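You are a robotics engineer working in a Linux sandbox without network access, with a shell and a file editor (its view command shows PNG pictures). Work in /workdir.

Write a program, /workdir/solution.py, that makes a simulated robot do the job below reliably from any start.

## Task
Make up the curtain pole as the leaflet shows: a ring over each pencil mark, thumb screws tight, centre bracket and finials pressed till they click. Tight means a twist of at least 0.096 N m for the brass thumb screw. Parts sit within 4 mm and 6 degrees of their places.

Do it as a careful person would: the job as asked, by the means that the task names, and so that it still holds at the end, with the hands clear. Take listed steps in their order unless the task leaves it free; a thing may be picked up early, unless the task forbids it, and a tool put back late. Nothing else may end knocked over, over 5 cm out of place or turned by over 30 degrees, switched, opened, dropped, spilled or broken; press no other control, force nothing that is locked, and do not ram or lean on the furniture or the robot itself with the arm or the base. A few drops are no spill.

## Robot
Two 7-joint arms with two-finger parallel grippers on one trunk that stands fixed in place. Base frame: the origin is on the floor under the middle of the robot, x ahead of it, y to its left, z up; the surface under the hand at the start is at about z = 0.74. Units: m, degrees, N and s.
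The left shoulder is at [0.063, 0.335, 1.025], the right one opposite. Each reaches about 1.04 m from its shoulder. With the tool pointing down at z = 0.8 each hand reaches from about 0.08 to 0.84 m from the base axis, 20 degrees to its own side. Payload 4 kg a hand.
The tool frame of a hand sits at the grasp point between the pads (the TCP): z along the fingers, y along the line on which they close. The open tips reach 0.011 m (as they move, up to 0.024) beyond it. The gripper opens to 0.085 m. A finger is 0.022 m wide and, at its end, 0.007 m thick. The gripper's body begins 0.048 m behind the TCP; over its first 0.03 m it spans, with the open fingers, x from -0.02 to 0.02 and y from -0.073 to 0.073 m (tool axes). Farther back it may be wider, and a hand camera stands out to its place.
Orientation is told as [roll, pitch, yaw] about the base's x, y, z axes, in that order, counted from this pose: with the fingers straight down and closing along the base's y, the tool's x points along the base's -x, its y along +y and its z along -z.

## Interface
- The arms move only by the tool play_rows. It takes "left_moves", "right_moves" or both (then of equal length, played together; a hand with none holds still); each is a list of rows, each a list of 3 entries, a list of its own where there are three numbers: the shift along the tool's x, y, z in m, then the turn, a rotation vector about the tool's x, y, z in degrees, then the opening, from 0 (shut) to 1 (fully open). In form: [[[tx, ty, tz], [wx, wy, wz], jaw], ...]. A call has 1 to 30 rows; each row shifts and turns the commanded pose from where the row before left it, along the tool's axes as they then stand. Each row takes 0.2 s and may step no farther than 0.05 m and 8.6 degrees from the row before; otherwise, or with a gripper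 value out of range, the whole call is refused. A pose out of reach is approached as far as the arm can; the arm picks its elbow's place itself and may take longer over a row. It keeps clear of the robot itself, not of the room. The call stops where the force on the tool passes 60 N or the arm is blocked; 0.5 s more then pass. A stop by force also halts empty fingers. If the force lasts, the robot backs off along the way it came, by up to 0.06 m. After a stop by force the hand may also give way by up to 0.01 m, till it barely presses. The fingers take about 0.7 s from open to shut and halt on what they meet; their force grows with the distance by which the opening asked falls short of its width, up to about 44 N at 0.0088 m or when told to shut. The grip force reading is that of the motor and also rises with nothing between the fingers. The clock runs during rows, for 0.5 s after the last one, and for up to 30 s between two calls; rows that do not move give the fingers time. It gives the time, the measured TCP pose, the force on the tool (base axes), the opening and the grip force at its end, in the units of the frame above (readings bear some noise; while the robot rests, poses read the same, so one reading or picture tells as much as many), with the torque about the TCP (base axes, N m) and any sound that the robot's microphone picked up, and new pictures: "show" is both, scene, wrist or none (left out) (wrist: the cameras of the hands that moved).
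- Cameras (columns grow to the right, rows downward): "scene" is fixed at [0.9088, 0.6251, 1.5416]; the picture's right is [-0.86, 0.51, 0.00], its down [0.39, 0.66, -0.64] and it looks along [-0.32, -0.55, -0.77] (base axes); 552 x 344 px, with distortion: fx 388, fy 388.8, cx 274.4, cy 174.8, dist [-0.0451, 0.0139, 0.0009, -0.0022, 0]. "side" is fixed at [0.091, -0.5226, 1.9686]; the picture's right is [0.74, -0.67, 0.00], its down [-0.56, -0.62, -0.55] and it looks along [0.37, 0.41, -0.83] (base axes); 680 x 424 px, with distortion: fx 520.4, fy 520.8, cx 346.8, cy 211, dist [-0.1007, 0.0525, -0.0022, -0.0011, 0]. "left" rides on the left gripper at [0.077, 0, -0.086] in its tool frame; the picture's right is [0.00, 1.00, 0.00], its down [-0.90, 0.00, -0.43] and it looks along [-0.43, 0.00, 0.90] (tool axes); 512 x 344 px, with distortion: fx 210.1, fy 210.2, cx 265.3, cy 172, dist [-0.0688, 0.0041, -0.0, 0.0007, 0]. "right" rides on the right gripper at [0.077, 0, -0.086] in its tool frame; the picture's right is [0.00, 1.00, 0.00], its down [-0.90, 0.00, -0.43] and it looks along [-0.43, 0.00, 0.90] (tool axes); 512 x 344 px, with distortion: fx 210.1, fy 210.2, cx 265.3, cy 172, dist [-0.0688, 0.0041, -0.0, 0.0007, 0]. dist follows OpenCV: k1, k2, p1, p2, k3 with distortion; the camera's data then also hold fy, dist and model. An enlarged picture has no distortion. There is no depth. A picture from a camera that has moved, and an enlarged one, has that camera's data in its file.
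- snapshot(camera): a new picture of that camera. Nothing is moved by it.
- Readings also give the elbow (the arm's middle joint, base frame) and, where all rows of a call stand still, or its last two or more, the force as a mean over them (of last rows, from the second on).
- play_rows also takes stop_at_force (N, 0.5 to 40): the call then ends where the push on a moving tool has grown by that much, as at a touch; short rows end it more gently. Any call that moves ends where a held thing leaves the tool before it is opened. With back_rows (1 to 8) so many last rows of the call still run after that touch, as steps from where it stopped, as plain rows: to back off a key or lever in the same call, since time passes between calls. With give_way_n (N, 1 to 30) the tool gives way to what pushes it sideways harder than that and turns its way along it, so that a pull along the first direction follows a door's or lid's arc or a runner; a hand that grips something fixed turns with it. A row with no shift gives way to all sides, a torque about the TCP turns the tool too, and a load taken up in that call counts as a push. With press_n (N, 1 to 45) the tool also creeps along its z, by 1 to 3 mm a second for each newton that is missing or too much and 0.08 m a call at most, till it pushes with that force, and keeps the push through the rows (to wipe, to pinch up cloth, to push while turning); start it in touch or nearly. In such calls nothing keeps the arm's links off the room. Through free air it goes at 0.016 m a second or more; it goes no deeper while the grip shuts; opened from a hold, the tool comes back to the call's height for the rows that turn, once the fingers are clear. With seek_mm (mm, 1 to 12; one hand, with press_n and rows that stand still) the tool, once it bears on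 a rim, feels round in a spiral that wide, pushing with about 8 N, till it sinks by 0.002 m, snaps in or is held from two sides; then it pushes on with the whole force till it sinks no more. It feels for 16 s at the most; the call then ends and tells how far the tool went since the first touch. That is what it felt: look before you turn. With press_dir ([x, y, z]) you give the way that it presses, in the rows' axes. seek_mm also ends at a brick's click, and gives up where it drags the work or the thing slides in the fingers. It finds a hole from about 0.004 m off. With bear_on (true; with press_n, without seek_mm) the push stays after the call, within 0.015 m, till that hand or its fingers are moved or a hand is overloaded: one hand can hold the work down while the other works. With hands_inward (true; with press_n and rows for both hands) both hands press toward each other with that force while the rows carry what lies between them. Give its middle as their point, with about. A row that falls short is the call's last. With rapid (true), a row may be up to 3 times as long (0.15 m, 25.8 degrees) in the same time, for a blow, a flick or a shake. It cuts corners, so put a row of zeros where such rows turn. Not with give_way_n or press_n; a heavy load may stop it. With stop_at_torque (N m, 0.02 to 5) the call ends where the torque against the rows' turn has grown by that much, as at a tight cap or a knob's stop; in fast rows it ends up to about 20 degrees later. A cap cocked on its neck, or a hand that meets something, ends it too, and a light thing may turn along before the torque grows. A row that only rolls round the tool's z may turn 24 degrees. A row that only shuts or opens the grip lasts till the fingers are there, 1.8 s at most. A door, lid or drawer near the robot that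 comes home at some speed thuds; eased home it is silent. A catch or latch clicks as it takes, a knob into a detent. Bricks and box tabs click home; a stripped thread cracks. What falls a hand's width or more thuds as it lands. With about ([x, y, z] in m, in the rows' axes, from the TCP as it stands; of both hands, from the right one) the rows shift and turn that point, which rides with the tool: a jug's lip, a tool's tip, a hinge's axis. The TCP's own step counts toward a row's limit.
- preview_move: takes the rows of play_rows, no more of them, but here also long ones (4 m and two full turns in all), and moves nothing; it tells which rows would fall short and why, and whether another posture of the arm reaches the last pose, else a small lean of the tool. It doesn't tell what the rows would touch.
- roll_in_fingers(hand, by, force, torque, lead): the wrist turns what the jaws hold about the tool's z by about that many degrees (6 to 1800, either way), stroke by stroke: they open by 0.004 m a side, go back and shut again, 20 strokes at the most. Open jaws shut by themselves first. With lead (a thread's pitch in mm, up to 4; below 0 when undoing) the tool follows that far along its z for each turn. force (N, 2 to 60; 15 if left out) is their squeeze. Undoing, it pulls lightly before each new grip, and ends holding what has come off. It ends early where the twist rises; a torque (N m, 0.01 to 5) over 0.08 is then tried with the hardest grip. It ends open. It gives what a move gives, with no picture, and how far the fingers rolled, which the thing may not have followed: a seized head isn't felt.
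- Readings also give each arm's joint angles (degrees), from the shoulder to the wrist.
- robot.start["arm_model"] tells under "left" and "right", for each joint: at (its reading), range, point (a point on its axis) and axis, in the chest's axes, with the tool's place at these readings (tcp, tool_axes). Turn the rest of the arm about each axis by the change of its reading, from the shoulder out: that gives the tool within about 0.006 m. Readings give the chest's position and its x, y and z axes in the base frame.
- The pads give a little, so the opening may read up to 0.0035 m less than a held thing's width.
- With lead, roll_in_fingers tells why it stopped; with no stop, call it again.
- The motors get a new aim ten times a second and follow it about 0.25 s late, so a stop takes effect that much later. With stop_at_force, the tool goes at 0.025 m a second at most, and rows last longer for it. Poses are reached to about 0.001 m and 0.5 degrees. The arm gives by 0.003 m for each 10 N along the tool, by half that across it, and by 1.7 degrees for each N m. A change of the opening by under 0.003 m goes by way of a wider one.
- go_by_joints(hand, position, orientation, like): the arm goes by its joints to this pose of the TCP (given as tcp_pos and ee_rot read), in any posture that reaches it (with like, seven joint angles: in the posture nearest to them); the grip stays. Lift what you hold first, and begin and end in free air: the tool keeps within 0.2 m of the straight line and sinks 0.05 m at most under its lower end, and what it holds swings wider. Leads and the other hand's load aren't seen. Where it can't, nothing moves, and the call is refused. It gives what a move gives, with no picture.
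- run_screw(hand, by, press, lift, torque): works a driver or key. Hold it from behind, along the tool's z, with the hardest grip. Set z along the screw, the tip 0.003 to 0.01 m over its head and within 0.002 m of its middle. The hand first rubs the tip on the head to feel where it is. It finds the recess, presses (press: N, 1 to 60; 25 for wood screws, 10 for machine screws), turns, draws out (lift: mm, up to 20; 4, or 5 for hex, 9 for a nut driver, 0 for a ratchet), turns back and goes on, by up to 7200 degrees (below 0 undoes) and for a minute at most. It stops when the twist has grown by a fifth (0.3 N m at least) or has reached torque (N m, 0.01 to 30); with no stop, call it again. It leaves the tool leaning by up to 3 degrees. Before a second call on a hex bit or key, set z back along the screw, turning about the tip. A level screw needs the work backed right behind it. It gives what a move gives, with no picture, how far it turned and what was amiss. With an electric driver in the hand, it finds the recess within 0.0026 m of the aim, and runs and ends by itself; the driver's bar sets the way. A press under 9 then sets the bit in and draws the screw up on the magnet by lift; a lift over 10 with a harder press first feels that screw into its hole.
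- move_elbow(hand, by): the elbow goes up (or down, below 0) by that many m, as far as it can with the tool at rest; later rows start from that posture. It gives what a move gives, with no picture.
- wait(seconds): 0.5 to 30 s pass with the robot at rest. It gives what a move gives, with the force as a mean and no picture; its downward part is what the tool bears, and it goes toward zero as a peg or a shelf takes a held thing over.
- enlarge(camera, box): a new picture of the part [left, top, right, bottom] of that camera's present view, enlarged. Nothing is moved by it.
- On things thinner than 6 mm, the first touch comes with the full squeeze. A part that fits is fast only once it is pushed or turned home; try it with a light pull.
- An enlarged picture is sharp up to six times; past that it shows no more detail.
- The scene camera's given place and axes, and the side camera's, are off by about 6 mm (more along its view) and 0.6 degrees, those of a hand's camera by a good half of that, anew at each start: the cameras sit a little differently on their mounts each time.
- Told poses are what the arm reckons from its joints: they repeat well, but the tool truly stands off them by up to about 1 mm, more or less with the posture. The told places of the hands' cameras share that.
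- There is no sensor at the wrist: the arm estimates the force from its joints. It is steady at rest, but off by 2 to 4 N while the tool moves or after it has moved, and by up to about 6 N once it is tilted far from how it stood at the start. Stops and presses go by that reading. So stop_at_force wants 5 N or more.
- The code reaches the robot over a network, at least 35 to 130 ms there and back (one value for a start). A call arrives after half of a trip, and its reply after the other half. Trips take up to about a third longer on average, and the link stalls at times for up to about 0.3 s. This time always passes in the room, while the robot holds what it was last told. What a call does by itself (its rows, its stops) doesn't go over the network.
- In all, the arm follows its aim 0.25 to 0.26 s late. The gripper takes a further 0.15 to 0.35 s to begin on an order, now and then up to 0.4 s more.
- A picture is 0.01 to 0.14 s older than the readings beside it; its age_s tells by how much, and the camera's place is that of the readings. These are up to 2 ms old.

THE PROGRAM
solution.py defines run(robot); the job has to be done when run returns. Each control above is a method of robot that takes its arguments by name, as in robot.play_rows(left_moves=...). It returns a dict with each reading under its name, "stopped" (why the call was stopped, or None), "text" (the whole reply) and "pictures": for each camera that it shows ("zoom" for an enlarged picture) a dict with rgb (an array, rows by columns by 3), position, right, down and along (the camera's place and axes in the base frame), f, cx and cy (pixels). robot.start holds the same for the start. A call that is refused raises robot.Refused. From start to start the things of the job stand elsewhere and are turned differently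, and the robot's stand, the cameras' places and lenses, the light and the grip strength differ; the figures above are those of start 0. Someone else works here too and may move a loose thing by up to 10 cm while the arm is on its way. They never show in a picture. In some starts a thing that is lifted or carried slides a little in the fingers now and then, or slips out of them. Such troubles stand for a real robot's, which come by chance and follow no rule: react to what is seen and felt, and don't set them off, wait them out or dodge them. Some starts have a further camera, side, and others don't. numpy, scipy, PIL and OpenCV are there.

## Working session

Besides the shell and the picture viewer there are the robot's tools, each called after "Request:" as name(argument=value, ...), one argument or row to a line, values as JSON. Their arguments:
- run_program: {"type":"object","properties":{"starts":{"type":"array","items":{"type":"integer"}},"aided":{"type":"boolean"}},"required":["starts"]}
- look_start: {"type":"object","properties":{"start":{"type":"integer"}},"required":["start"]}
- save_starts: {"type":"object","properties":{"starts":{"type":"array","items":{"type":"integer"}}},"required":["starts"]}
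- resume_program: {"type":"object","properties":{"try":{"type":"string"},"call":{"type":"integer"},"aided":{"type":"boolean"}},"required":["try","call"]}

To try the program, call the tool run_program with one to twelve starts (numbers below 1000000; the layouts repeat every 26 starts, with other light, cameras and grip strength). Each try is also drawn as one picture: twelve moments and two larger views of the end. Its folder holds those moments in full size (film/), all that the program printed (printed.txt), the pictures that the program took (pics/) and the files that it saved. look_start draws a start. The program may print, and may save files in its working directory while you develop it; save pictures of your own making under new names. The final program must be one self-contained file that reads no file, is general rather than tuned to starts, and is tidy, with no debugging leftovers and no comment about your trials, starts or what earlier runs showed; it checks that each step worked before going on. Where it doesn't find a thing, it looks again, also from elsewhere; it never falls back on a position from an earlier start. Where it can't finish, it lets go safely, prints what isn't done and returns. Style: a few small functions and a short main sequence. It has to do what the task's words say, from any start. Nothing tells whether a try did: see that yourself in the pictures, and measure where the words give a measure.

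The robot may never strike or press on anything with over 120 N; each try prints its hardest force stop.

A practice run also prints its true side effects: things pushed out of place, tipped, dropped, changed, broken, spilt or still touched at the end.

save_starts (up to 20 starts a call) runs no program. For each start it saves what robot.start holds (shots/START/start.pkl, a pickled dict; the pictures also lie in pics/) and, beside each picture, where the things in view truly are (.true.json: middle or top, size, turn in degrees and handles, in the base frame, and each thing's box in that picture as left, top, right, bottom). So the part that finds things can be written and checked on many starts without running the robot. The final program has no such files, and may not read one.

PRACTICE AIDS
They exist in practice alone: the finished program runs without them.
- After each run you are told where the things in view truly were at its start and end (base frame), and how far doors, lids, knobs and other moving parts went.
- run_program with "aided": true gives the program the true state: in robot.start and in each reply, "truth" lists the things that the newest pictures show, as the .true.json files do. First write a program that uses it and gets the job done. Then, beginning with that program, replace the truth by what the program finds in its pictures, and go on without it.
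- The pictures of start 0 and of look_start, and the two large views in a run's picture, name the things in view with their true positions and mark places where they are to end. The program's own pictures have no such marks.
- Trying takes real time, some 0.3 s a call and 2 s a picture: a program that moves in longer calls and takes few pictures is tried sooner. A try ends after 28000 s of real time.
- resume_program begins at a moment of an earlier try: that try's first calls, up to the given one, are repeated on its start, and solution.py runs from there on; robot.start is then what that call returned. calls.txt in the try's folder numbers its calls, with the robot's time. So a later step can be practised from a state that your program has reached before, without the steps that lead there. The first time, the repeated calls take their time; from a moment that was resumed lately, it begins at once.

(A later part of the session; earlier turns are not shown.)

Request:
run_program(
  starts=[0,3,8,13,20,6],
)

```text
start 0: the program ran to its end; ended at 22 s after 6 calls; force stops 0; side effects: none; picture: runs/010_start0/film.png
truly, at the start (base frame, m): oak batten middle [0.783, 0.087, 0.758], turned -91.0 degrees; half pole middle [0.586, -0.022, 0.764], turned -162.0 degrees; end bracket middle [0.855, 0.058, 0.779], turned -6.0 degrees; half pole middle [0.637, -0.011, 0.764], turned -162.0 degrees; end bracket middle [0.644, -0.224, 0.779], turned 24.0 degrees; brass curtain ring middle [0.585, 0.444, 0.778], turned -91.0 degrees; brass curtain ring middle [0.584, 0.41, 0.778], turned -91.0 degrees; brass curtain ring middle [0.584, 0.376, 0.778], turned -91.0 degrees; brass curtain ring middle [0.583, 0.342, 0.778], turned -91.0 degrees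; brass curtain ring middle [0.583, 0.308, 0.778], turned -91.0 degrees; brass curtain ring middle [0.582, 0.274, 0.778], turned -91.0 degrees; centre bracket middle [0.661, -0.435, 0.781], turned -133.0 degrees; brass thumb screw middle [0.578, 0.217, 0.751], turned 67.0 degrees; brass ball finial middle [0.704, -0.262, 0.765], turned -95.0 degrees; brass thumb screw middle [0.716, 0.28, 0.751], turned 172.0 degrees; brass ball finial middle [0.764, -0.284, 0.765], turned 104.0 degrees
truly, at the end (base frame, m): oak batten middle [0.783, 0.087, 0.758], turned -91.0 degrees; half pole middle [0.586, -0.022, 0.764], turned -162.0 degrees; end bracket middle [0.855, 0.058, 0.779], turned -6.0 degrees; half pole middle [0.637, -0.011, 0.764], turned -162.0 degrees; end bracket middle [0.644, -0.224, 0.779], turned 24.0 degrees; brass curtain ring middle [0.585, 0.444, 0.778], turned -91.0 degrees; brass curtain ring middle [0.584, 0.41, 0.778], turned -91.0 degrees; brass curtain ring middle [0.584, 0.376, 0.778], turned -91.0 degrees; brass curtain ring middle [0.583, 0.342, 0.778], turned -91.0 degrees; brass curtain ring middle [0.583, 0.308, 0.778], turned -91.0 degrees; brass curtain ring middle [0.582, 0.274, 0.778], turned -91.0 degrees; centre bracket middle [0.661, -0.435, 0.781], turned -133.0 degrees; brass thumb screw middle [0.578, 0.217, 0.751], turned 67.0 degrees; brass ball finial middle [0.704, -0.262, 0.765], turned -95.0 degrees; brass thumb screw middle [0.716, 0.28, 0.751], turned 172.0 degrees; brass ball finial middle [0.764, -0.284, 0.765], turned 104.0 degrees
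Traceback (most recent call last):
  File "solution.py", line 789, in run
    try: body(robot)
         ~~~~^^^^^^^
  File "solution.py", line 805, in run
    survey_pictures(a); a.park()
    ~~~~~~~~~~~~~~~^^^
  File "solution.py", line 796, in survey_pictures
    arm.travel(viewpoint((0.58,y*arm.out,TABLE),heading*arm.out,lean,0.42))
    ~~~~~~~~~~^^^^^^^^^^^^^^^^^^^^^^^^^^^^^^^^^^^^^^^^^^^^^^^^^^^^^^^^^^^^^
  File "solution.py", line 633, in travel
    raise Trouble(f"the {self.side} arm has no clear way")
<run_path>.Trouble: the left arm has no clear way

start 3: the program ran to its end; ended at 17 s after 6 calls; force stops 0; side effects: none; picture: runs/010_start3/film.png
truly, at the start (base frame, m): oak batten middle [0.834, -0.227, 0.758], turned 83.0 degrees; half pole middle [0.632, -0.123, 0.764], turned -177.0 degrees; end bracket middle [0.617, -0.552, 0.779], turned -46.0 degrees; half pole middle [0.684, -0.126, 0.764], turned -177.0 degrees; end bracket middle [0.711, -0.373, 0.779], turned -160.0 degrees; brass curtain ring middle [0.642, 0.213, 0.778], turned -86.0 degrees; brass curtain ring middle [0.644, 0.179, 0.778], turned -86.0 degrees; brass curtain ring middle [0.646, 0.145, 0.778], turned -86.0 degrees; brass curtain ring middle [0.648, 0.111, 0.778], turned -86.0 degrees; brass curtain ring middle [0.65, 0.077, 0.778], turned -86.0 degrees; brass curtain ring middle [0.652, 0.043, 0.778], turned -86.0 degrees; centre bracket middle [0.647, -0.63, 0.781], turned -55.0 degrees; brass thumb screw middle [0.655, 0.31, 0.751], turned 92.0 degrees; brass ball finial middle [0.614, -0.326, 0.765], turned -133.0 degrees; brass thumb screw middle [0.57, 0.148, 0.751], turned 46.0 degrees; brass ball finial middle [0.584, -0.266,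 0.765], turned 171.0 degrees
truly, at the end (base frame, m): oak batten middle [0.834, -0.227, 0.758], turned 83.0 degrees; half pole middle [0.632, -0.123, 0.764], turned -177.0 degrees; end bracket middle [0.617, -0.552, 0.779], turned -46.0 degrees; half pole middle [0.684, -0.126, 0.764], turned -177.0 degrees; end bracket middle [0.711, -0.373, 0.779], turned -160.0 degrees; brass curtain ring middle [0.642, 0.213, 0.778], turned -86.0 degrees; brass curtain ring middle [0.644, 0.179, 0.778], turned -86.0 degrees; brass curtain ring middle [0.646, 0.145, 0.778], turned -86.0 degrees; brass curtain ring middle [0.648, 0.111, 0.778], turned -86.0 degrees; brass curtain ring middle [0.65, 0.077, 0.778], turned -86.0 degrees; brass curtain ring middle [0.652, 0.043, 0.778], turned -86.0 degrees; centre bracket middle [0.647, -0.63, 0.781], turned -55.0 degrees; brass thumb screw middle [0.655, 0.31, 0.751], turned 92.0 degrees; brass ball finial middle [0.614, -0.326, 0.765], turned -133.0 degrees; brass thumb screw middle [0.57, 0.148, 0.751], turned 46.0 degrees; brass ball finial middle [0.584, -0.266, 0.765], turned 171.0 degrees
Traceback (most recent call last):
  File "solution.py", line 789, in run
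    try: body(robot)
         ~~~~^^^^^^^
  File "solution.py", line 805, in run
    survey_pictures(a); a.park()
    ~~~~~~~~~~~~~~~^^^
  File "solution.py", line 796, in survey_pictures
    arm.travel(viewpoint((0.58,y*arm.out,TABLE),heading*arm.out,lean,0.42))
    ~~~~~~~~~~^^^^^^^^^^^^^^^^^^^^^^^^^^^^^^^^^^^^^^^^^^^^^^^^^^^^^^^^^^^^^
  File "solution.py", line 633, in travel
    raise Trouble(f"the {self.side} arm has no clear way")
<run_path>.Trouble: the left arm has no clear way

start 8: the program ran to its end; ended at 21 s after 6 calls; force stops 0; side effects: none; picture: runs/010_start8/film.png
truly, at the start (base frame, m): oak batten middle [0.809, 0.015, 0.758], turned -90.0 degrees; half pole middle [0.58, 0.001, 0.764], turned -180.0 degrees; end bracket middle [0.698, -0.251, 0.779], turned 17.0 degrees; half pole middle [0.633, -0.004, 0.764], turned -180.0 degrees; end bracket middle [0.579, -0.167, 0.779], turned 50.0 degrees; brass curtain ring middle [0.57, 0.344, 0.778], turned -79.0 degrees; brass curtain ring middle [0.577, 0.311, 0.778], turned -79.0 degrees; brass curtain ring middle [0.583, 0.277, 0.778], turned -79.0 degrees; brass curtain ring middle [0.589, 0.244, 0.778], turned -79.0 degrees; brass curtain ring middle [0.595, 0.211, 0.778], turned -79.0 degrees; brass curtain ring middle [0.601, 0.177, 0.778], turned -79.0 degrees; centre bracket middle [0.642, -0.195, 0.781], turned -77.0 degrees; brass thumb screw middle [0.758, 0.316, 0.751], turned 81.0 degrees; brass ball finial middle [0.708, -0.043, 0.765], turned 138.0 degrees; brass thumb screw middle [0.735, 0.338, 0.751], turned -153.0 degrees; brass ball finial middle [0.681, -0.306, 0.765], turned 94.0 degrees
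truly, at the end (base frame, m): oak batten middle [0.809, 0.015, 0.758], turned -90.0 degrees; half pole middle [0.58, 0.001, 0.764], turned -180.0 degrees; end bracket middle [0.698, -0.251, 0.779], turned 17.0 degrees; half pole middle [0.633, -0.004, 0.764], turned -180.0 degrees; end bracket middle [0.579, -0.167, 0.779], turned 50.0 degrees; brass curtain ring middle [0.57, 0.344, 0.778], turned -79.0 degrees; brass curtain ring middle [0.577, 0.311, 0.778], turned -79.0 degrees; brass curtain ring middle [0.583, 0.277, 0.778], turned -79.0 degrees; brass curtain ring middle [0.589, 0.244, 0.778], turned -79.0 degrees; brass curtain ring middle [0.595, 0.211, 0.778], turned -79.0 degrees; brass curtain ring middle [0.601, 0.177, 0.778], turned -79.0 degrees; centre bracket middle [0.642, -0.195, 0.781], turned -77.0 degrees; brass thumb screw middle [0.758, 0.316, 0.751], turned 81.0 degrees; brass ball finial middle [0.708, -0.043, 0.765], turned 138.0 degrees; brass thumb screw middle [0.735, 0.338, 0.751], turned -153.0 degrees; brass ball finial middle [0.681, -0.306, 0.765], turned 94.0 degrees
Traceback (most recent call last):
  File "solution.py", line 789, in run
    try: body(robot)
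         ~~~~^^^^^^^
  File "solution.py", line 805, in run
    survey_pictures(a); a.park()
    ~~~~~~~~~~~~~~~^^^
  File "solution.py", line 796, in survey_pictures
    arm.travel(viewpoint((0.58,y*arm.out,TABLE),heading*arm.out,lean,0.42))
    ~~~~~~~~~~^^^^^^^^^^^^^^^^^^^^^^^^^^^^^^^^^^^^^^^^^^^^^^^^^^^^^^^^^^^^^
  File "solution.py", line 633, in travel
    raise Trouble(f"the {self.side} arm has no clear way")
<run_path>.Trouble: the left arm has no clear way

start 13: the program ran to its end; ended at 17 s after 6 calls; force stops 0; side effects: none; picture: runs/010_start13/film.png
truly, at the start (base frame, m): oak batten middle [0.888, -0.1, 0.758], turned 89.0 degrees; half pole middle [0.7, -0.145, 0.764], turned -146.0 degrees; end bracket middle [0.654, -0.282, 0.779], turned -74.0 degrees; half pole middle [0.747, -0.121, 0.764], turned -146.0 degrees; end bracket middle [0.747, -0.381, 0.779], turned -126.0 degrees; brass curtain ring middle [0.673, 0.316, 0.778], turned -94.0 degrees; brass curtain ring middle [0.67, 0.282, 0.778], turned -94.0 degrees; brass curtain ring middle [0.668, 0.248, 0.778], turned -94.0 degrees; brass curtain ring middle [0.666, 0.214, 0.778], turned -94.0 degrees; brass curtain ring middle [0.663, 0.18, 0.778], turned -94.0 degrees; brass curtain ring middle [0.661, 0.146, 0.778], turned -94.0 degrees; centre bracket middle [0.727, -0.515, 0.781], turned -16.0 degrees; brass thumb screw middle [0.653, 0.374, 0.751], turned -74.0 degrees; brass ball finial middle [0.75, 0.055, 0.765], turned 148.0 degrees; brass thumb screw middle [0.627, 0.098, 0.751], turned 173.0 degrees; brass ball finial middle [0.664, -0.451, 0.765], turned 41.0 degrees
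truly, at the end (base frame, m): oak batten middle [0.888, -0.1, 0.758], turned 89.0 degrees; half pole middle [0.7, -0.145, 0.764], turned -146.0 degrees; end bracket middle [0.654, -0.282, 0.779], turned -74.0 degrees; half pole middle [0.747, -0.121, 0.764], turned -146.0 degrees; end bracket middle [0.747, -0.381, 0.779], turned -126.0 degrees; brass curtain ring middle [0.673, 0.316, 0.778], turned -94.0 degrees; brass curtain ring middle [0.67, 0.282, 0.778], turned -94.0 degrees; brass curtain ring middle [0.668, 0.248, 0.778], turned -94.0 degrees; brass curtain ring middle [0.666, 0.214, 0.778], turned -94.0 degrees; brass curtain ring middle [0.663, 0.18, 0.778], turned -94.0 degrees; brass curtain ring middle [0.661, 0.146, 0.778], turned -94.0 degrees; centre bracket middle [0.727, -0.515, 0.781], turned -16.0 degrees; brass thumb screw middle [0.653, 0.374, 0.751], turned -74.0 degrees; brass ball finial middle [0.75, 0.055, 0.765], turned 148.0 degrees; brass thumb screw middle [0.627, 0.098, 0.751], turned 173.0 degrees; brass ball finial middle [0.664, -0.451, 0.765], turned 41.0 degrees
Traceback (most recent call last):
  File "solution.py", line 789, in run
    try: body(robot)
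         ~~~~^^^^^^^
  File "solution.py", line 805, in run
    survey_pictures(a); a.park()
    ~~~~~~~~~~~~~~~^^^
  File "solution.py", line 796, in survey_pictures
    arm.travel(viewpoint((0.58,y*arm.out,TABLE),heading*arm.out,lean,0.42))
    ~~~~~~~~~~^^^^^^^^^^^^^^^^^^^^^^^^^^^^^^^^^^^^^^^^^^^^^^^^^^^^^^^^^^^^^
  File "solution.py", line 633, in travel
    raise Trouble(f"the {self.side} arm has no clear way")
<run_path>.Trouble: the left arm has no clear way

start 20: the program ran to its end; ended at 21 s after 6 calls; force stops 0; side effects: none; picture: runs/010_start20/film.png
truly, at the start (base frame, m): oak batten middle [0.803, -0.01, 0.758], turned -100.0 degrees; half pole middle [0.58, -0.187, 0.764], turned -146.0 degrees; end bracket middle [0.714, -0.403, 0.779], turned -14.0 degrees; half pole middle [0.627, -0.163, 0.764], turned -146.0 degrees; end bracket middle [0.682, -0.698, 0.779], turned -71.0 degrees; brass curtain ring middle [0.593, 0.183, 0.778], turned -101.0 degrees; brass curtain ring middle [0.587, 0.15, 0.778], turned -101.0 degrees; brass curtain ring middle [0.58, 0.116, 0.778], turned -101.0 degrees; brass curtain ring middle [0.574, 0.083, 0.778], turned -101.0 degrees; brass curtain ring middle [0.568, 0.049, 0.778], turned -101.0 degrees; brass curtain ring middle [0.561, 0.016, 0.778], turned -101.0 degrees; centre bracket middle [0.885, -0.345, 0.781], turned 148.0 degrees; brass thumb screw middle [0.62, 0.345, 0.751], turned -147.0 degrees; brass ball finial middle [0.638, -0.356, 0.765], turned -129.0 degrees; brass thumb screw middle [0.689, 0.129, 0.751], turned -111.0 degrees; brass ball finial middle [0.734, -0.486, 0.765], turned 79.0 degrees
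truly, at the end (base frame, m): oak batten middle [0.803, -0.01, 0.758], turned -100.0 degrees; half pole middle [0.58, -0.187, 0.764], turned -146.0 degrees; end bracket middle [0.714, -0.403, 0.779], turned -14.0 degrees; half pole middle [0.627, -0.163, 0.764], turned -146.0 degrees; end bracket middle [0.682, -0.698, 0.779], turned -71.0 degrees; brass curtain ring middle [0.593, 0.183, 0.778], turned -101.0 degrees; brass curtain ring middle [0.587, 0.15, 0.778], turned -101.0 degrees; brass curtain ring middle [0.58, 0.116, 0.778], turned -101.0 degrees; brass curtain ring middle [0.574, 0.083, 0.778], turned -101.0 degrees; brass curtain ring middle [0.568, 0.049, 0.778], turned -101.0 degrees; brass curtain ring middle [0.561, 0.016, 0.778], turned -101.0 degrees; centre bracket middle [0.885, -0.345, 0.781], turned 148.0 degrees; brass thumb screw middle [0.62, 0.345, 0.751], turned -147.0 degrees; brass ball finial middle [0.638, -0.356, 0.765], turned -129.0 degrees; brass thumb screw middle [0.689, 0.129, 0.751], turned -111.0 degrees; brass ball finial middle [0.734, -0.486, 0.765], turned 79.0 degrees
Traceback (most recent call last):
  File "solution.py", line 789, in run
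    try: body(robot)
         ~~~~^^^^^^^
  File "solution.py", line 805, in run
    survey_pictures(a); a.park()
    ~~~~~~~~~~~~~~~^^^
  File "solution.py", line 796, in survey_pictures
    arm.travel(viewpoint((0.58,y*arm.out,TABLE),heading*arm.out,lean,0.42))
    ~~~~~~~~~~^^^^^^^^^^^^^^^^^^^^^^^^^^^^^^^^^^^^^^^^^^^^^^^^^^^^^^^^^^^^^
  File "solution.py", line 633, in travel
    raise Trouble(f"the {self.side} arm has no clear way")
<run_path>.Trouble: the left arm has no clear way

start 6: the program ran to its end; ended at 17 s after 6 calls; force stops 0; side effects: none; picture: runs/010_start6/film.png
truly, at the start (base frame, m): oak batten middle [0.722, -0.119, 0.758], turned -90.0 degrees; half pole middle [0.577, -0.08, 0.764], turned -173.0 degrees; end bracket middle [0.632, -0.44, 0.779], turned -92.0 degrees; half pole middle [0.63, -0.08, 0.764], turned -173.0 degrees; end bracket middle [0.672, -0.522, 0.779], turned 168.0 degrees; brass curtain ring middle [0.581, 0.246, 0.778], turned -86.0 degrees; brass curtain ring middle [0.583, 0.212, 0.778], turned -86.0 degrees; brass curtain ring middle [0.585, 0.178, 0.778], turned -86.0 degrees; brass curtain ring middle [0.587, 0.144, 0.778], turned -86.0 degrees; brass curtain ring middle [0.59, 0.11, 0.778], turned -86.0 degrees; brass curtain ring middle [0.592, 0.076, 0.778], turned -86.0 degrees; centre bracket middle [0.598, -0.307, 0.781], turned 121.0 degrees; brass thumb screw middle [0.541, 0.351, 0.751], turned -81.0 degrees; brass ball finial middle [0.857, -0.057, 0.765], turned 45.0 degrees; brass thumb screw middle [0.732, 0.34, 0.751], turned 57.0 degrees; brass ball finial middle [0.578, -0.517, 0.765], turned -48.0 degrees
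truly, at the end (base frame, m): oak batten middle [0.722, -0.119, 0.758], turned -90.0 degrees; half pole middle [0.577, -0.08, 0.764], turned -173.0 degrees; end bracket middle [0.632, -0.44, 0.779], turned -92.0 degrees; half pole middle [0.63, -0.08, 0.764], turned -173.0 degrees; end bracket middle [0.672, -0.522, 0.779], turned 168.0 degrees; brass curtain ring middle [0.581, 0.246, 0.778], turned -86.0 degrees; brass curtain ring middle [0.583, 0.212, 0.778], turned -86.0 degrees; brass curtain ring middle [0.585, 0.178, 0.778], turned -86.0 degrees; brass curtain ring middle [0.587, 0.144, 0.778], turned -86.0 degrees; brass curtain ring middle [0.59, 0.11, 0.778], turned -86.0 degrees; brass curtain ring middle [0.592, 0.076, 0.778], turned -86.0 degrees; centre bracket middle [0.598, -0.307, 0.781], turned 121.0 degrees; brass thumb screw middle [0.541, 0.351, 0.751], turned -81.0 degrees; brass ball finial middle [0.857, -0.057, 0.765], turned 45.0 degrees; brass thumb screw middle [0.732, 0.34, 0.751], turned 57.0 degrees; brass ball finial middle [0.578, -0.517, 0.765], turned -48.0 degrees
Traceback (most recent call last):
  File "solution.py", line 789, in run
    try: body(robot)
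         ~~~~^^^^^^^
  File "solution.py", line 805, in run
    survey_pictures(a); a.park()
    ~~~~~~~~~~~~~~~^^^
  File "solution.py", line 796, in survey_pictures
    arm.travel(viewpoint((0.58,y*arm.out,TABLE),heading*arm.out,lean,0.42))
    ~~~~~~~~~~^^^^^^^^^^^^^^^^^^^^^^^^^^^^^^^^^^^^^^^^^^^^^^^^^^^^^^^^^^^^^
  File "solution.py", line 633, in travel
    raise Trouble(f"the {self.side} arm has no clear way")
<run_path>.Trouble: the left arm has no clear way
```

```bash
cd /workdir/runs; cut -c1-200 010_start0/log.txt; grep END 010*/log.txt
```

```text
dict_keys(['stopped', 'text', '2.53 times; it has an f, cx and cy of its own', 'pictures'])
  #1 8.4 go_by l n=0  [0.5501, 0.3602, 1.1505] [-0.1, 34.9, 179.9] F [1.6, 3.0, -1.2] M [-0.22, 0.41, -0.17] g 0.085 0.2 [2, 0, 8, 97, -4, 48, 8]  
  #2 15.9 go_by r n=0  [0.5498, -0.3603, 1.1502] [0.0, 35.1, -179.9] F [0.2, -0.8, -0.9] M [0.03, -0.22, -0.28] g 0.085 0.1 [-13, 0, -8, 97, -5, 47, 8]  
  #3 21.7 go_by l n=0  [0.4819, 0.3297, 1.0358] [0.2, 37.8, -179.9] F [0.7, 2.5, -1.5] M [-0.21, 0.2, -0.15] g 0.085 0.1 [-96, 15, -107, 125, 43, 27, -40]  
Traceback (most recent call last):
  File "solution.py", line 789, in run
    try: body(robot)
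         ~~~~^^^^^^^
  File "solution.py", line 805, in run
    survey_pictures(a); a.park()
    ~~~~~~~~~~~~~~~^^^
  File "solution.py", line 796, in survey_pictures
    arm.travel(viewpoint((0.58,y*arm.out,TABLE),heading*arm.out,lean,0.42))
    ~~~~~~~~~~^^^^^^^^^^^^^^^^^^^^^^^^^^^^^^^^^^^^^^^^^^^^^^^^^^^^^^^^^^^^^
  File "solution.py", line 633, in travel
    raise Trouble(f"the {self.side} arm has no clear way")
<run_path>.Trouble: the left arm has no clear way

END real 20 calls 5 pics 2
010_start0/log.txt:END real 20 calls 5 pics 2
010_start13/log.txt:END real 15 calls 5 pics 2
010_start20/log.txt:END real 18 calls 5 pics 2
010_start3/log.txt:END real 16 calls 5 pics 2
010_start6/log.txt:END real 15 calls 5 pics 2
010_start8/log.txt:END real 17 calls 5 pics 2
```

```bash
cd /workdir; ls; ls dev; wc -l dev/*.py; cat dev/build.sh; cat dev/a_geom.py dev/b_kin.py
```

```text
__pycache__
dev
pics
runs
shots
solution.py
start0
a_geom.py
b_kin.py
build.sh
c_shape.py
cal_009_start0.pkl
cal_009_start21.pkl
d_see.py
e_parts.py
f_arm.py
lib0.py
m_survey.py
mont.py
truth.py
x_util.py
y_off.py
y_shape.py
z_dev.py
   76 dev/a_geom.py
   63 dev/b_kin.py
   73 dev/c_shape.py
  150 dev/d_see.py
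   89 dev/e_parts.py
  272 dev/f_arm.py
   31 dev/lib0.py
   13 dev/m_survey.py
   17 dev/mont.py
    8 dev/truth.py
   49 dev/x_util.py
   21 dev/y_off.py
   38 dev/y_shape.py
   69 dev/z_dev.py
  969 total
#!/bin/bash
# usage: build.sh main.py [state.pkl]
cd /workdir/dev
cat [a-k]_*.py z_dev.py > /workdir/solution.py
if [ -n "$2" ]; then python3 -c "
import base64,zlib,sys,pickle
b=open('$2','rb').read(); print('STATE=%r'%base64.b64encode(zlib.compress(b)).decode()); print('resume at call',pickle.loads(b)['calls'],file=sys.stderr)" >> /workdir/solution.py; fi
cat $1 >> /workdir/solution.py
python3 -m py_compile /workdir/solution.py
import itertools

import cv2
import numpy as np
from scipy import ndimage
from scipy.spatial.transform import Rotation

# ---------------------------------------------------------------- poses (4 x 4 matrices, metres and degrees)

X, Y, Z = np.eye(3)
TOOL_DOWN = np.diag([-1.0, 1.0, -1.0])


def unit(v):
    return v / np.maximum(np.linalg.norm(v, axis=-1, keepdims=True), 1e-12)


def pose(p=(0, 0, 0), R=np.eye(3)):
    T = np.eye(4)
    T[:3, :3], T[:3, 3] = R, p
    return T


def shift(x=0.0, y=0.0, z=0.0):
    return pose((x, y, z))


def turn(axis, degrees):
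    return pose(R=Rotation.from_rotvec(np.asarray(axis) * degrees, degrees=True).as_matrix())


def twist(v):
    """Pose from a shift (m) and a rotation vector (rad)."""
    return pose(v[:3], Rotation.from_rotvec(v[3:]).as_matrix())


def inv(T):
    return pose(-T[:3, :3].T @ T[:3, 3], T[:3, :3].T)


def apply(T, points):
    return np.asarray(points) @ T[:3, :3].T + T[:3, 3]


def standing(x, y, z, yaw=0.0):
    return shift(x, y, z) @ turn(Z, yaw)


def yaw_of(T):
    return np.degrees(np.arctan2(T[1, 0], T[0, 0]))


def rotvec(R):
    return Rotation.from_matrix(R[:3, :3]).as_rotvec(degrees=True)


def apart(A, B):
    """Distance and angle between two poses."""
    return np.linalg.norm(A[:3, 3] - B[:3, 3]), np.linalg.norm(rotvec(inv(A) @ B))


def angle(u, v):
    return np.degrees(np.arccos(np.clip(unit(u) @ unit(v), -1, 1)))


def between(A, B, s):
    """The pose a share s of the straight way from A to B."""
    R = A[:3, :3] @ Rotation.from_rotvec(s * rotvec(inv(A) @ B), degrees=True).as_matrix()
    return pose(A[:3, 3] + s * (B[:3, 3] - A[:3, 3]), R)


def leaning(heading, lean):
    """Tool orientation: camera uppermost, fingers leaning from straight down toward a heading."""
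    return turn(Z, heading) @ turn(Y, -lean) @ turn(X, 180)


# ---------------------------------------------------------------- arm kinematics

UPPER_ARM, FOREARM, WRIST_TO_TCP = 0.4207, 0.3143, 0.3095
JOINT_LOW = np.array([-175, -126, -175, 2, -175, -117, -175.0])
JOINT_HIGH = np.array([175, 126, 175, 145, 175, 117, 175.0])
JOINT_SIGNS = {"left": np.array([-1, 1, 1, 1, 1, 1, 1]), "right": np.array([1, 1, -1, 1, -1, 1, -1])}
SHOULDERS = {"left": np.array([0.06, 0.33, 1.025]), "right": np.array([0.06, -0.33, 1.025])}
OUTWARD = {"left": 1, "right": -1}
SWIVELS = np.arange(-40.0, 81.0, 10.0)


def _spin(axis, a):
    R = np.zeros(a.shape + (3, 3))
    i, j = (axis + 1) % 3, (axis + 2) % 3
    R[..., axis, axis] = 1
    R[..., i, i] = R[..., j, j] = np.cos(a)
    R[..., j, i], R[..., i, j] = np.sin(a), -np.sin(a)
    return R


def forward(side, joints):
    """Elbows, wrists and tool poses for an array of joint angles."""
    a = np.radians(joints) * JOINT_SIGNS[side]
    R = _spin(2, a[..., 0]) @ _spin(1, a[..., 1])
    elbow = SHOULDERS[side] + UPPER_ARM * R[..., 2]
    R = R @ _spin(2, a[..., 2]) @ _spin(1, a[..., 3])
    wrist = elbow + FOREARM * R[..., 2]
    R = R @ _spin(2, a[..., 4]) @ _spin(1, a[..., 5]) @ _spin(2, a[..., 6] + np.pi)
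    T = np.zeros(R.shape[:-2] + (4, 4))
    T[..., :3, :3], T[..., :3, 3], T[..., 3, 3] = R, wrist + WRIST_TO_TCP * R[..., 2], 1
    return elbow, wrist, T


def postures(side, T):
    """Joint angles that reach T, for each swivel of the elbow and either bend of the wrist, and their strain."""
    wrist = T[:3, 3] - WRIST_TO_TCP * T[:3, 2] - SHOULDERS[side]
    d = np.linalg.norm(wrist)
    line = wrist / d
    along = min((UPPER_ARM ** 2 - FOREARM ** 2 + d * d) / (2 * d), UPPER_ARM - 1e-6)
    up = unit(Z - line * line[2])
    out = OUTWARD[side] * np.cross(up, line)
    s = np.radians(SWIVELS)[:, None]
    elbow = along * line + np.sqrt(UPPER_ARM ** 2 - along ** 2) * (np.cos(s) * up + np.sin(s) * out)
    a1, a2 = np.arctan2(elbow[:, 1], elbow[:, 0]), np.arccos(elbow[:, 2] / UPPER_ARM)
    R = _spin(2, a1) @ _spin(1, a2)
    fore = np.einsum("nji,nj->ni", R, unit(wrist - elbow))
    a3, a4 = np.arctan2(fore[:, 1], fore[:, 0]), np.arccos(np.clip(fore[:, 2], -1, 1))
    M = np.swapaxes(R @ _spin(2, a3) @ _spin(1, a4), 1, 2) @ T[:3, :3] @ np.diag([-1.0, -1, 1])
    a5, a6 = np.arctan2(M[:, 1, 2], M[:, 0, 2]), np.arccos(np.clip(M[:, 2, 2], -1, 1))
    a7 = np.arctan2(M[:, 2, 1], -M[:, 2, 0])
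    a = np.vstack([np.c_[a1, a2, a3, a4, a5, a6, a7], np.c_[a1, a2, a3, a4, a5 + np.pi, -a6, a7 + np.pi]])
    joints = (np.degrees(a) * JOINT_SIGNS[side] + 180) % 360 - 180
    margin = np.minimum(joints - JOINT_LOW, JOINT_HIGH - joints)
    strain = (np.clip(1 - margin / [40, 25, 40, 35, 50, 25, 60], 0, None) ** 2).sum(1) * 3
    strain += (np.tile(SWIVELS - 15, 2) / 60) ** 2
    strain[(margin < [5, 5, 5, 8, 8, 5, 12]).any(1) | (d > UPPER_ARM + FOREARM - 0.004)] = np.inf
    return joints, strain


def strain_at(side, T):
    return postures(side, T)[1].min()
```

```bash
cd /workdir; cat dev/c_shape.py dev/d_see.py
```

```text
# ---------------------------------------------------------------- shapes
# A solid is a cloud of points that stands for its convex hull.

def box(centre, size, round_off=0.0):
    """Box, given in mm."""
    corners = np.array(list(itertools.product((-0.5, 0.5), repeat=3))) * (np.array(size) - 2 * round_off)
    if round_off:
        corners = (corners[:, None] + ball((0, 0, 0), round_off, 150) * 1000).reshape(-1, 3)
    return (corners + centre) / 1000


def ball(centre, radius, count=1500):
    k = np.arange(count) + 0.5
    z, a = 1 - 2 * k / count, k * np.pi * (3 - np.sqrt(5))
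    return (np.c_[np.sqrt(1 - z * z) * np.cos(a), np.sqrt(1 - z * z) * np.sin(a), z] * radius + centre) / 1000


def lathe(centre, axis, *profile):
    """Solid of revolution about a coordinate axis, from (place along the axis, radius) pairs in mm."""
    a = np.linspace(0, 2 * np.pi, 64, endpoint=False)[:, None]
    rim = np.cos(a) * np.roll(axis, 1) + np.sin(a) * np.roll(axis, 2)
    return (np.vstack([at * axis + radius * rim for at, radius in profile]) + centre) / 1000


def bar(start, end, radius, width):
    """A flat link of the gripper: round-ended in the y-z plane, of this width along x (metres)."""
    a = np.linspace(0, 2 * np.pi, 8, endpoint=False)
    rim = np.c_[np.cos(a), np.sin(a)] * radius
    flat = np.vstack([start + rim, end + rim])
    return np.vstack([np.c_[np.full(len(flat), x), flat] for x in (-width / 2, width / 2)])


def tip_reach(gap):
    """How far the finger tips reach beyond the TCP at this opening."""
    return np.sqrt(0.0575 ** 2 - (gap / 2 - 0.0055) ** 2) - 0.033


def finger_links(gap):
    """(start, end, radius, width) of the links of the finger on the +y side."""
    y, tip = gap / 2, tip_reach(gap)
    knuckle = np.array([y + 0.0257, tip - 0.051])
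    swing = 0.8 * (1 - gap / 0.085)
    crank = np.array([0.0306 + 0.0317 * np.cos(swing - 0.12), -0.0835 + 0.0317 * np.sin(swing - 0.12)])
    return [(np.array([y + 0.0037, tip - 0.0035]), np.array([y + 0.0037, tip - 0.034]), 0.0037, 0.022),
            (np.array([y + 0.009, tip - 0.013]), np.array([y + 0.009, tip - 0.043]), 0.005, 0.018),
            (np.array([y + 0.008, tip - 0.044]), knuckle, 0.007, 0.028),
            (np.array([y + 0.008, tip - 0.045]), np.array([0.0132, -0.0775]), 0.007, 0.039),
            (knuckle, crank, 0.007, 0.028),
            (crank, np.array([0.0306, -0.0835]), 0.008, 0.028)]


def hand_solids(gap):
    links = [bar(*link) for link in finger_links(gap)]
    pad = box((0, 500 * gap + 3.5, 1000 * tip_reach(gap) - 18.75), (22, 7, 37.5))
    fingers = [pad] + links[1:]
    return fingers + [s * (1, -1, 1) for s in fingers] + [box((0, 0, -100), (62, 80, 72))]


def hand_balls(gap):
    """The gripper, its camera and the wrist as balls (x, y, z, radius) in the tool frame."""
    balls = [(x, gap / 2 + 0.0035, tip_reach(gap), 0.0) for x in (-0.011, 0.011)]
    for start, end, radius, width in finger_links(gap):
        along = np.linspace(start, end, int(np.linalg.norm(end - start) / (1.6 * radius)) + 2)
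        across = np.linspace(radius - width / 2, width / 2 - radius, max(2, int(width / (1.7 * radius))))
        balls += [(x, y, z, radius) for x in across for y, z in along]
    balls += [(x, -y, z, r) for x, y, z, r in balls]
    balls += [(x, y, -0.082, 0.02) for x in (-0.012, 0.012) for y in (-0.02, 0.02)]
    balls += [(0, 0, z, 0.046) for z in np.arange(-0.115, -0.32, -0.03)]
    balls += [(0.083, y, -0.098, 0.024) for y in (-0.008, 0.008)] + [(0.05, 0, -0.115, 0.02)]
    balls += [(0.056, y, -0.17, 0.026) for y in (-0.025, 0.025)]
    return np.array(balls)


# ---------------------------------------------------------------- fitting outlines to pictures

DARK, WARM = np.array([1.0, 0, 0]), np.array([-1.0, 0, 1.0])   # how log colour changes on leaving a part


class Picture:
    """An undistorted picture of a hand camera, with the hand's own outline as a blind region."""

    def __init__(self, data, arm):
        self.rgb = data["rgb"].astype(np.float32)
        self.f, self.centre = data["f"], np.array([data["cx"], data["cy"]])
        self.size = np.array(self.rgb.shape[1::-1])
        axes = Rotation.from_matrix(np.column_stack([data["right"], data["down"], data["along"]])).as_matrix()
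        self.tool = pose(data["position"], axes) @ inv(CAMERA_AS_TOLD)
        self.arm = arm
        self.blind = np.zeros(self.rgb.shape[:2], np.uint8)
        self.cover(hand_solids(arm.gap), self.tool, 0.001)

    @property
    def view(self):
        """Takes base coordinates to the camera's."""
        return inv(self.tool @ self.arm.camera)

    def pixels(self, seen):
        return self.centre + self.f * seen[..., :2] / np.maximum(seen[..., 2:], 0.005)

    def paint(self, solids, T, margin=0.0, onto=None):
        mask = np.zeros_like(self.blind) if onto is None else onto
        for solid in solids:
            seen = apply(self.view @ T, solid)
            if seen[:, 2].max() > 0.01:
                hull = cv2.convexHull(np.clip(self.pixels(seen), -20000, 20000).astype(np.float32))
                hull = np.round(hull * 8).astype(np.int32)
                cv2.fillConvexPoly(mask, hull, 1, shift=3)
                grow = int(2 * margin * self.f / max(seen[:, 2].mean(), 0.05))
                if grow:
                    cv2.polylines(mask, [hull], True, 1, grow, shift=3)
        return mask

    def cover(self, solids, T, margin):
        self.paint(solids, T, margin, self.blind)

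    def inside(self, uv, border=2):
        return ((uv > border) & (uv < self.size - 1 - border)).all(-1)

    def under(self, mask, uv):
        u, v = np.moveaxis(np.clip(np.round(uv), 0, self.size - 1).astype(int), -1, 0)
        return mask[v, u] > 0

    def colours(self, uv, image=None):
        uv = uv.astype(np.float32)
        return cv2.remap(self.rgb if image is None else image, uv[..., 0], uv[..., 1], cv2.INTER_LINEAR,
                         borderMode=cv2.BORDER_REPLICATE)


def hull_outline(picture, solid, M, spacing):
    """Points of a solid on its outline in the picture, and the outward normals there; M takes it to the camera."""
    uv = picture.pixels(apply(M, solid))
    ring = cv2.convexHull(uv.astype(np.float32), returnPoints=False)[:, 0]
    ring = np.append(ring, ring[0])
    steps = np.diff(uv[ring], axis=0)
    run = np.r_[0, np.cumsum(np.linalg.norm(steps, axis=1))]
    at = np.arange(spacing / 2, run[-1], max(spacing, run[-1] / 1500))
    edge = np.searchsorted(run, at) - 1
    share = ((at - run[edge]) / np.diff(run)[edge])[:, None]
    return (1 - share) * solid[ring[edge]] + share * solid[ring[edge + 1]], unit(steps[edge, ::-1] * (1, -1))


def outline(picture, layers, T, spacing=4.0):
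    """The visible outline of a model at T: model points, their normals in the picture, and colour cues."""
    M = picture.view @ T
    found = [(np.zeros((0, 3)), np.zeros((0, 2)), np.zeros((0, 3)))]
    for cue, solids, hiders in layers:
        mask = picture.paint(solids + hiders, T) | picture.blind
        for solid in solids:
            if apply(M, solid)[:, 2].min() < 0.02 or cue is None:
                continue
            points, normals = hull_outline(picture, solid, M, spacing)
            uv = picture.pixels(apply(M, points))
            keep = picture.inside(uv, 4) & ~picture.under(mask, uv + 2.5 * normals)
            keep &= ~picture.under(picture.blind, uv - 2 * normals)
            found.append((points[keep], normals[keep], np.tile(cue, (keep.sum(), 1))))
    return [np.vstack(column) for column in zip(*found)]


def find_edges(picture, uv, normals, cues, reach):
    """Offset along each normal of the best edge within reach (pixels), and whether it is a clear one."""
    steps = np.arange(-np.ceil(reach) - 4, np.ceil(reach) + 4.1, 0.5)
    line = uv[:, None] + steps[None, :, None] * normals[:, None]
    sideways = normals[:, None, ::-1] * (1, -1)
    profile = sum(picture.colours(line + k * sideways) for k in (-1.2, 0, 1.2)) / 3
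    level = np.einsum("nsc,nc->ns", np.log(profile + 10), cues)
    rise = ndimage.gaussian_filter1d(level, 1.0, axis=1)
    rise = rise[:, 11:-5] - rise[:, 5:-11]
    best = 8 + (np.minimum(rise, 0.5 + 0.2 * rise) * np.exp(-0.5 * (steps[8:-8] / reach) ** 2)).argmax(1)
    rows = np.arange(len(uv))[:, None]
    window = profile[rows, best[:, None] + np.arange(-6, 7)]
    within, beyond = window[:, :3].mean(1), window[:, -3:].mean(1)
    change = beyond - within
    share = np.einsum("nsc,nc->ns", window[:, 2:-2] - within[:, None], change)
    share = np.clip(share / (np.sum(change ** 2, axis=1, keepdims=True) + 1e-6), 0, 1)
    offset = steps[best] + 2.25 - 0.5 * share.sum(1)
    return offset, rise[rows[:, 0], best - 8] > 0.12


def match(picture, layers, T, reach):
    """Pairs of model points and the edge points seen for them within reach (metres), and how many were sought."""
    points, normals, cues = outline(picture, layers, T)
    if not len(points):
        return points, normals, np.zeros((0, 2)), 0
    seen = apply(picture.view @ T, points)
    uv = picture.pixels(seen)
    offset, clear = find_edges(picture, uv, normals, cues, max(2.0, reach * picture.f / np.median(seen[:, 2])))
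    return points[clear], normals[clear], (uv + offset[:, None] * normals)[clear], len(points)


def misfits(picture, M, points, normals, edges):
    """Distances of the edges from the outline, in metres at the thing."""
    seen = apply(M, points)
    return np.sum((picture.pixels(seen) - edges) * normals, axis=1) * seen[:, 2] / picture.f


def solve(residuals, x, spread, noise):
    """Robust Gauss-Newton steps on x, which is held to zero as firmly as its spread says."""
    for _ in range(4):
        r = residuals(x)
        J = np.column_stack([(residuals(x + 1e-5 * e) - r) / 1e-5 for e in np.eye(len(x))])
        w = 0.1 / (noise * (1 + (r / noise) ** 2)) ** 2
        x = x - np.linalg.solve(J.T * w @ J + np.diag(spread ** -2.0), J.T * w @ r + x / spread ** 2)
    return x


def fit(pictures, layers, T, spread, reach=0.005):
    """Move a model from T until its outline lies on the edges; spread (3 x mm, 3 x degrees, in the model's frame)
    says how free each way is. Gives the pose, the share of the outline that agrees, and its number of points."""
    spread = np.maximum(np.r_[np.array(spread[:3]) / 1000, np.radians(spread[3:])], 1e-7)
    x = np.zeros(6)
    for reach in [r for r in (0.02, 0.012, 0.007, 0.004, 0.002) if r < reach] + [0.001, 0.001]:
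        pairs = [match(p, layers, T @ twist(x), reach) for p in pictures]
        views = [p.view @ T for p in pictures]

        def residuals(x):
            return np.concatenate([misfits(p, V @ twist(x), *m[:3]) for p, V, m in zip(pictures, views, pairs)])

        grain = min(np.linalg.norm(V[:3, 3]) / p.f for p, V in zip(pictures, views))
        x = solve(residuals, x, spread, max(0.4 * reach, 0.7 * grain))
    sought = sum(m[3] for m in pairs)
    return T @ twist(x), np.sum(np.abs(residuals(x)) < max(0.0007, 1.2 * grain)) / max(sought, 1), sought
```

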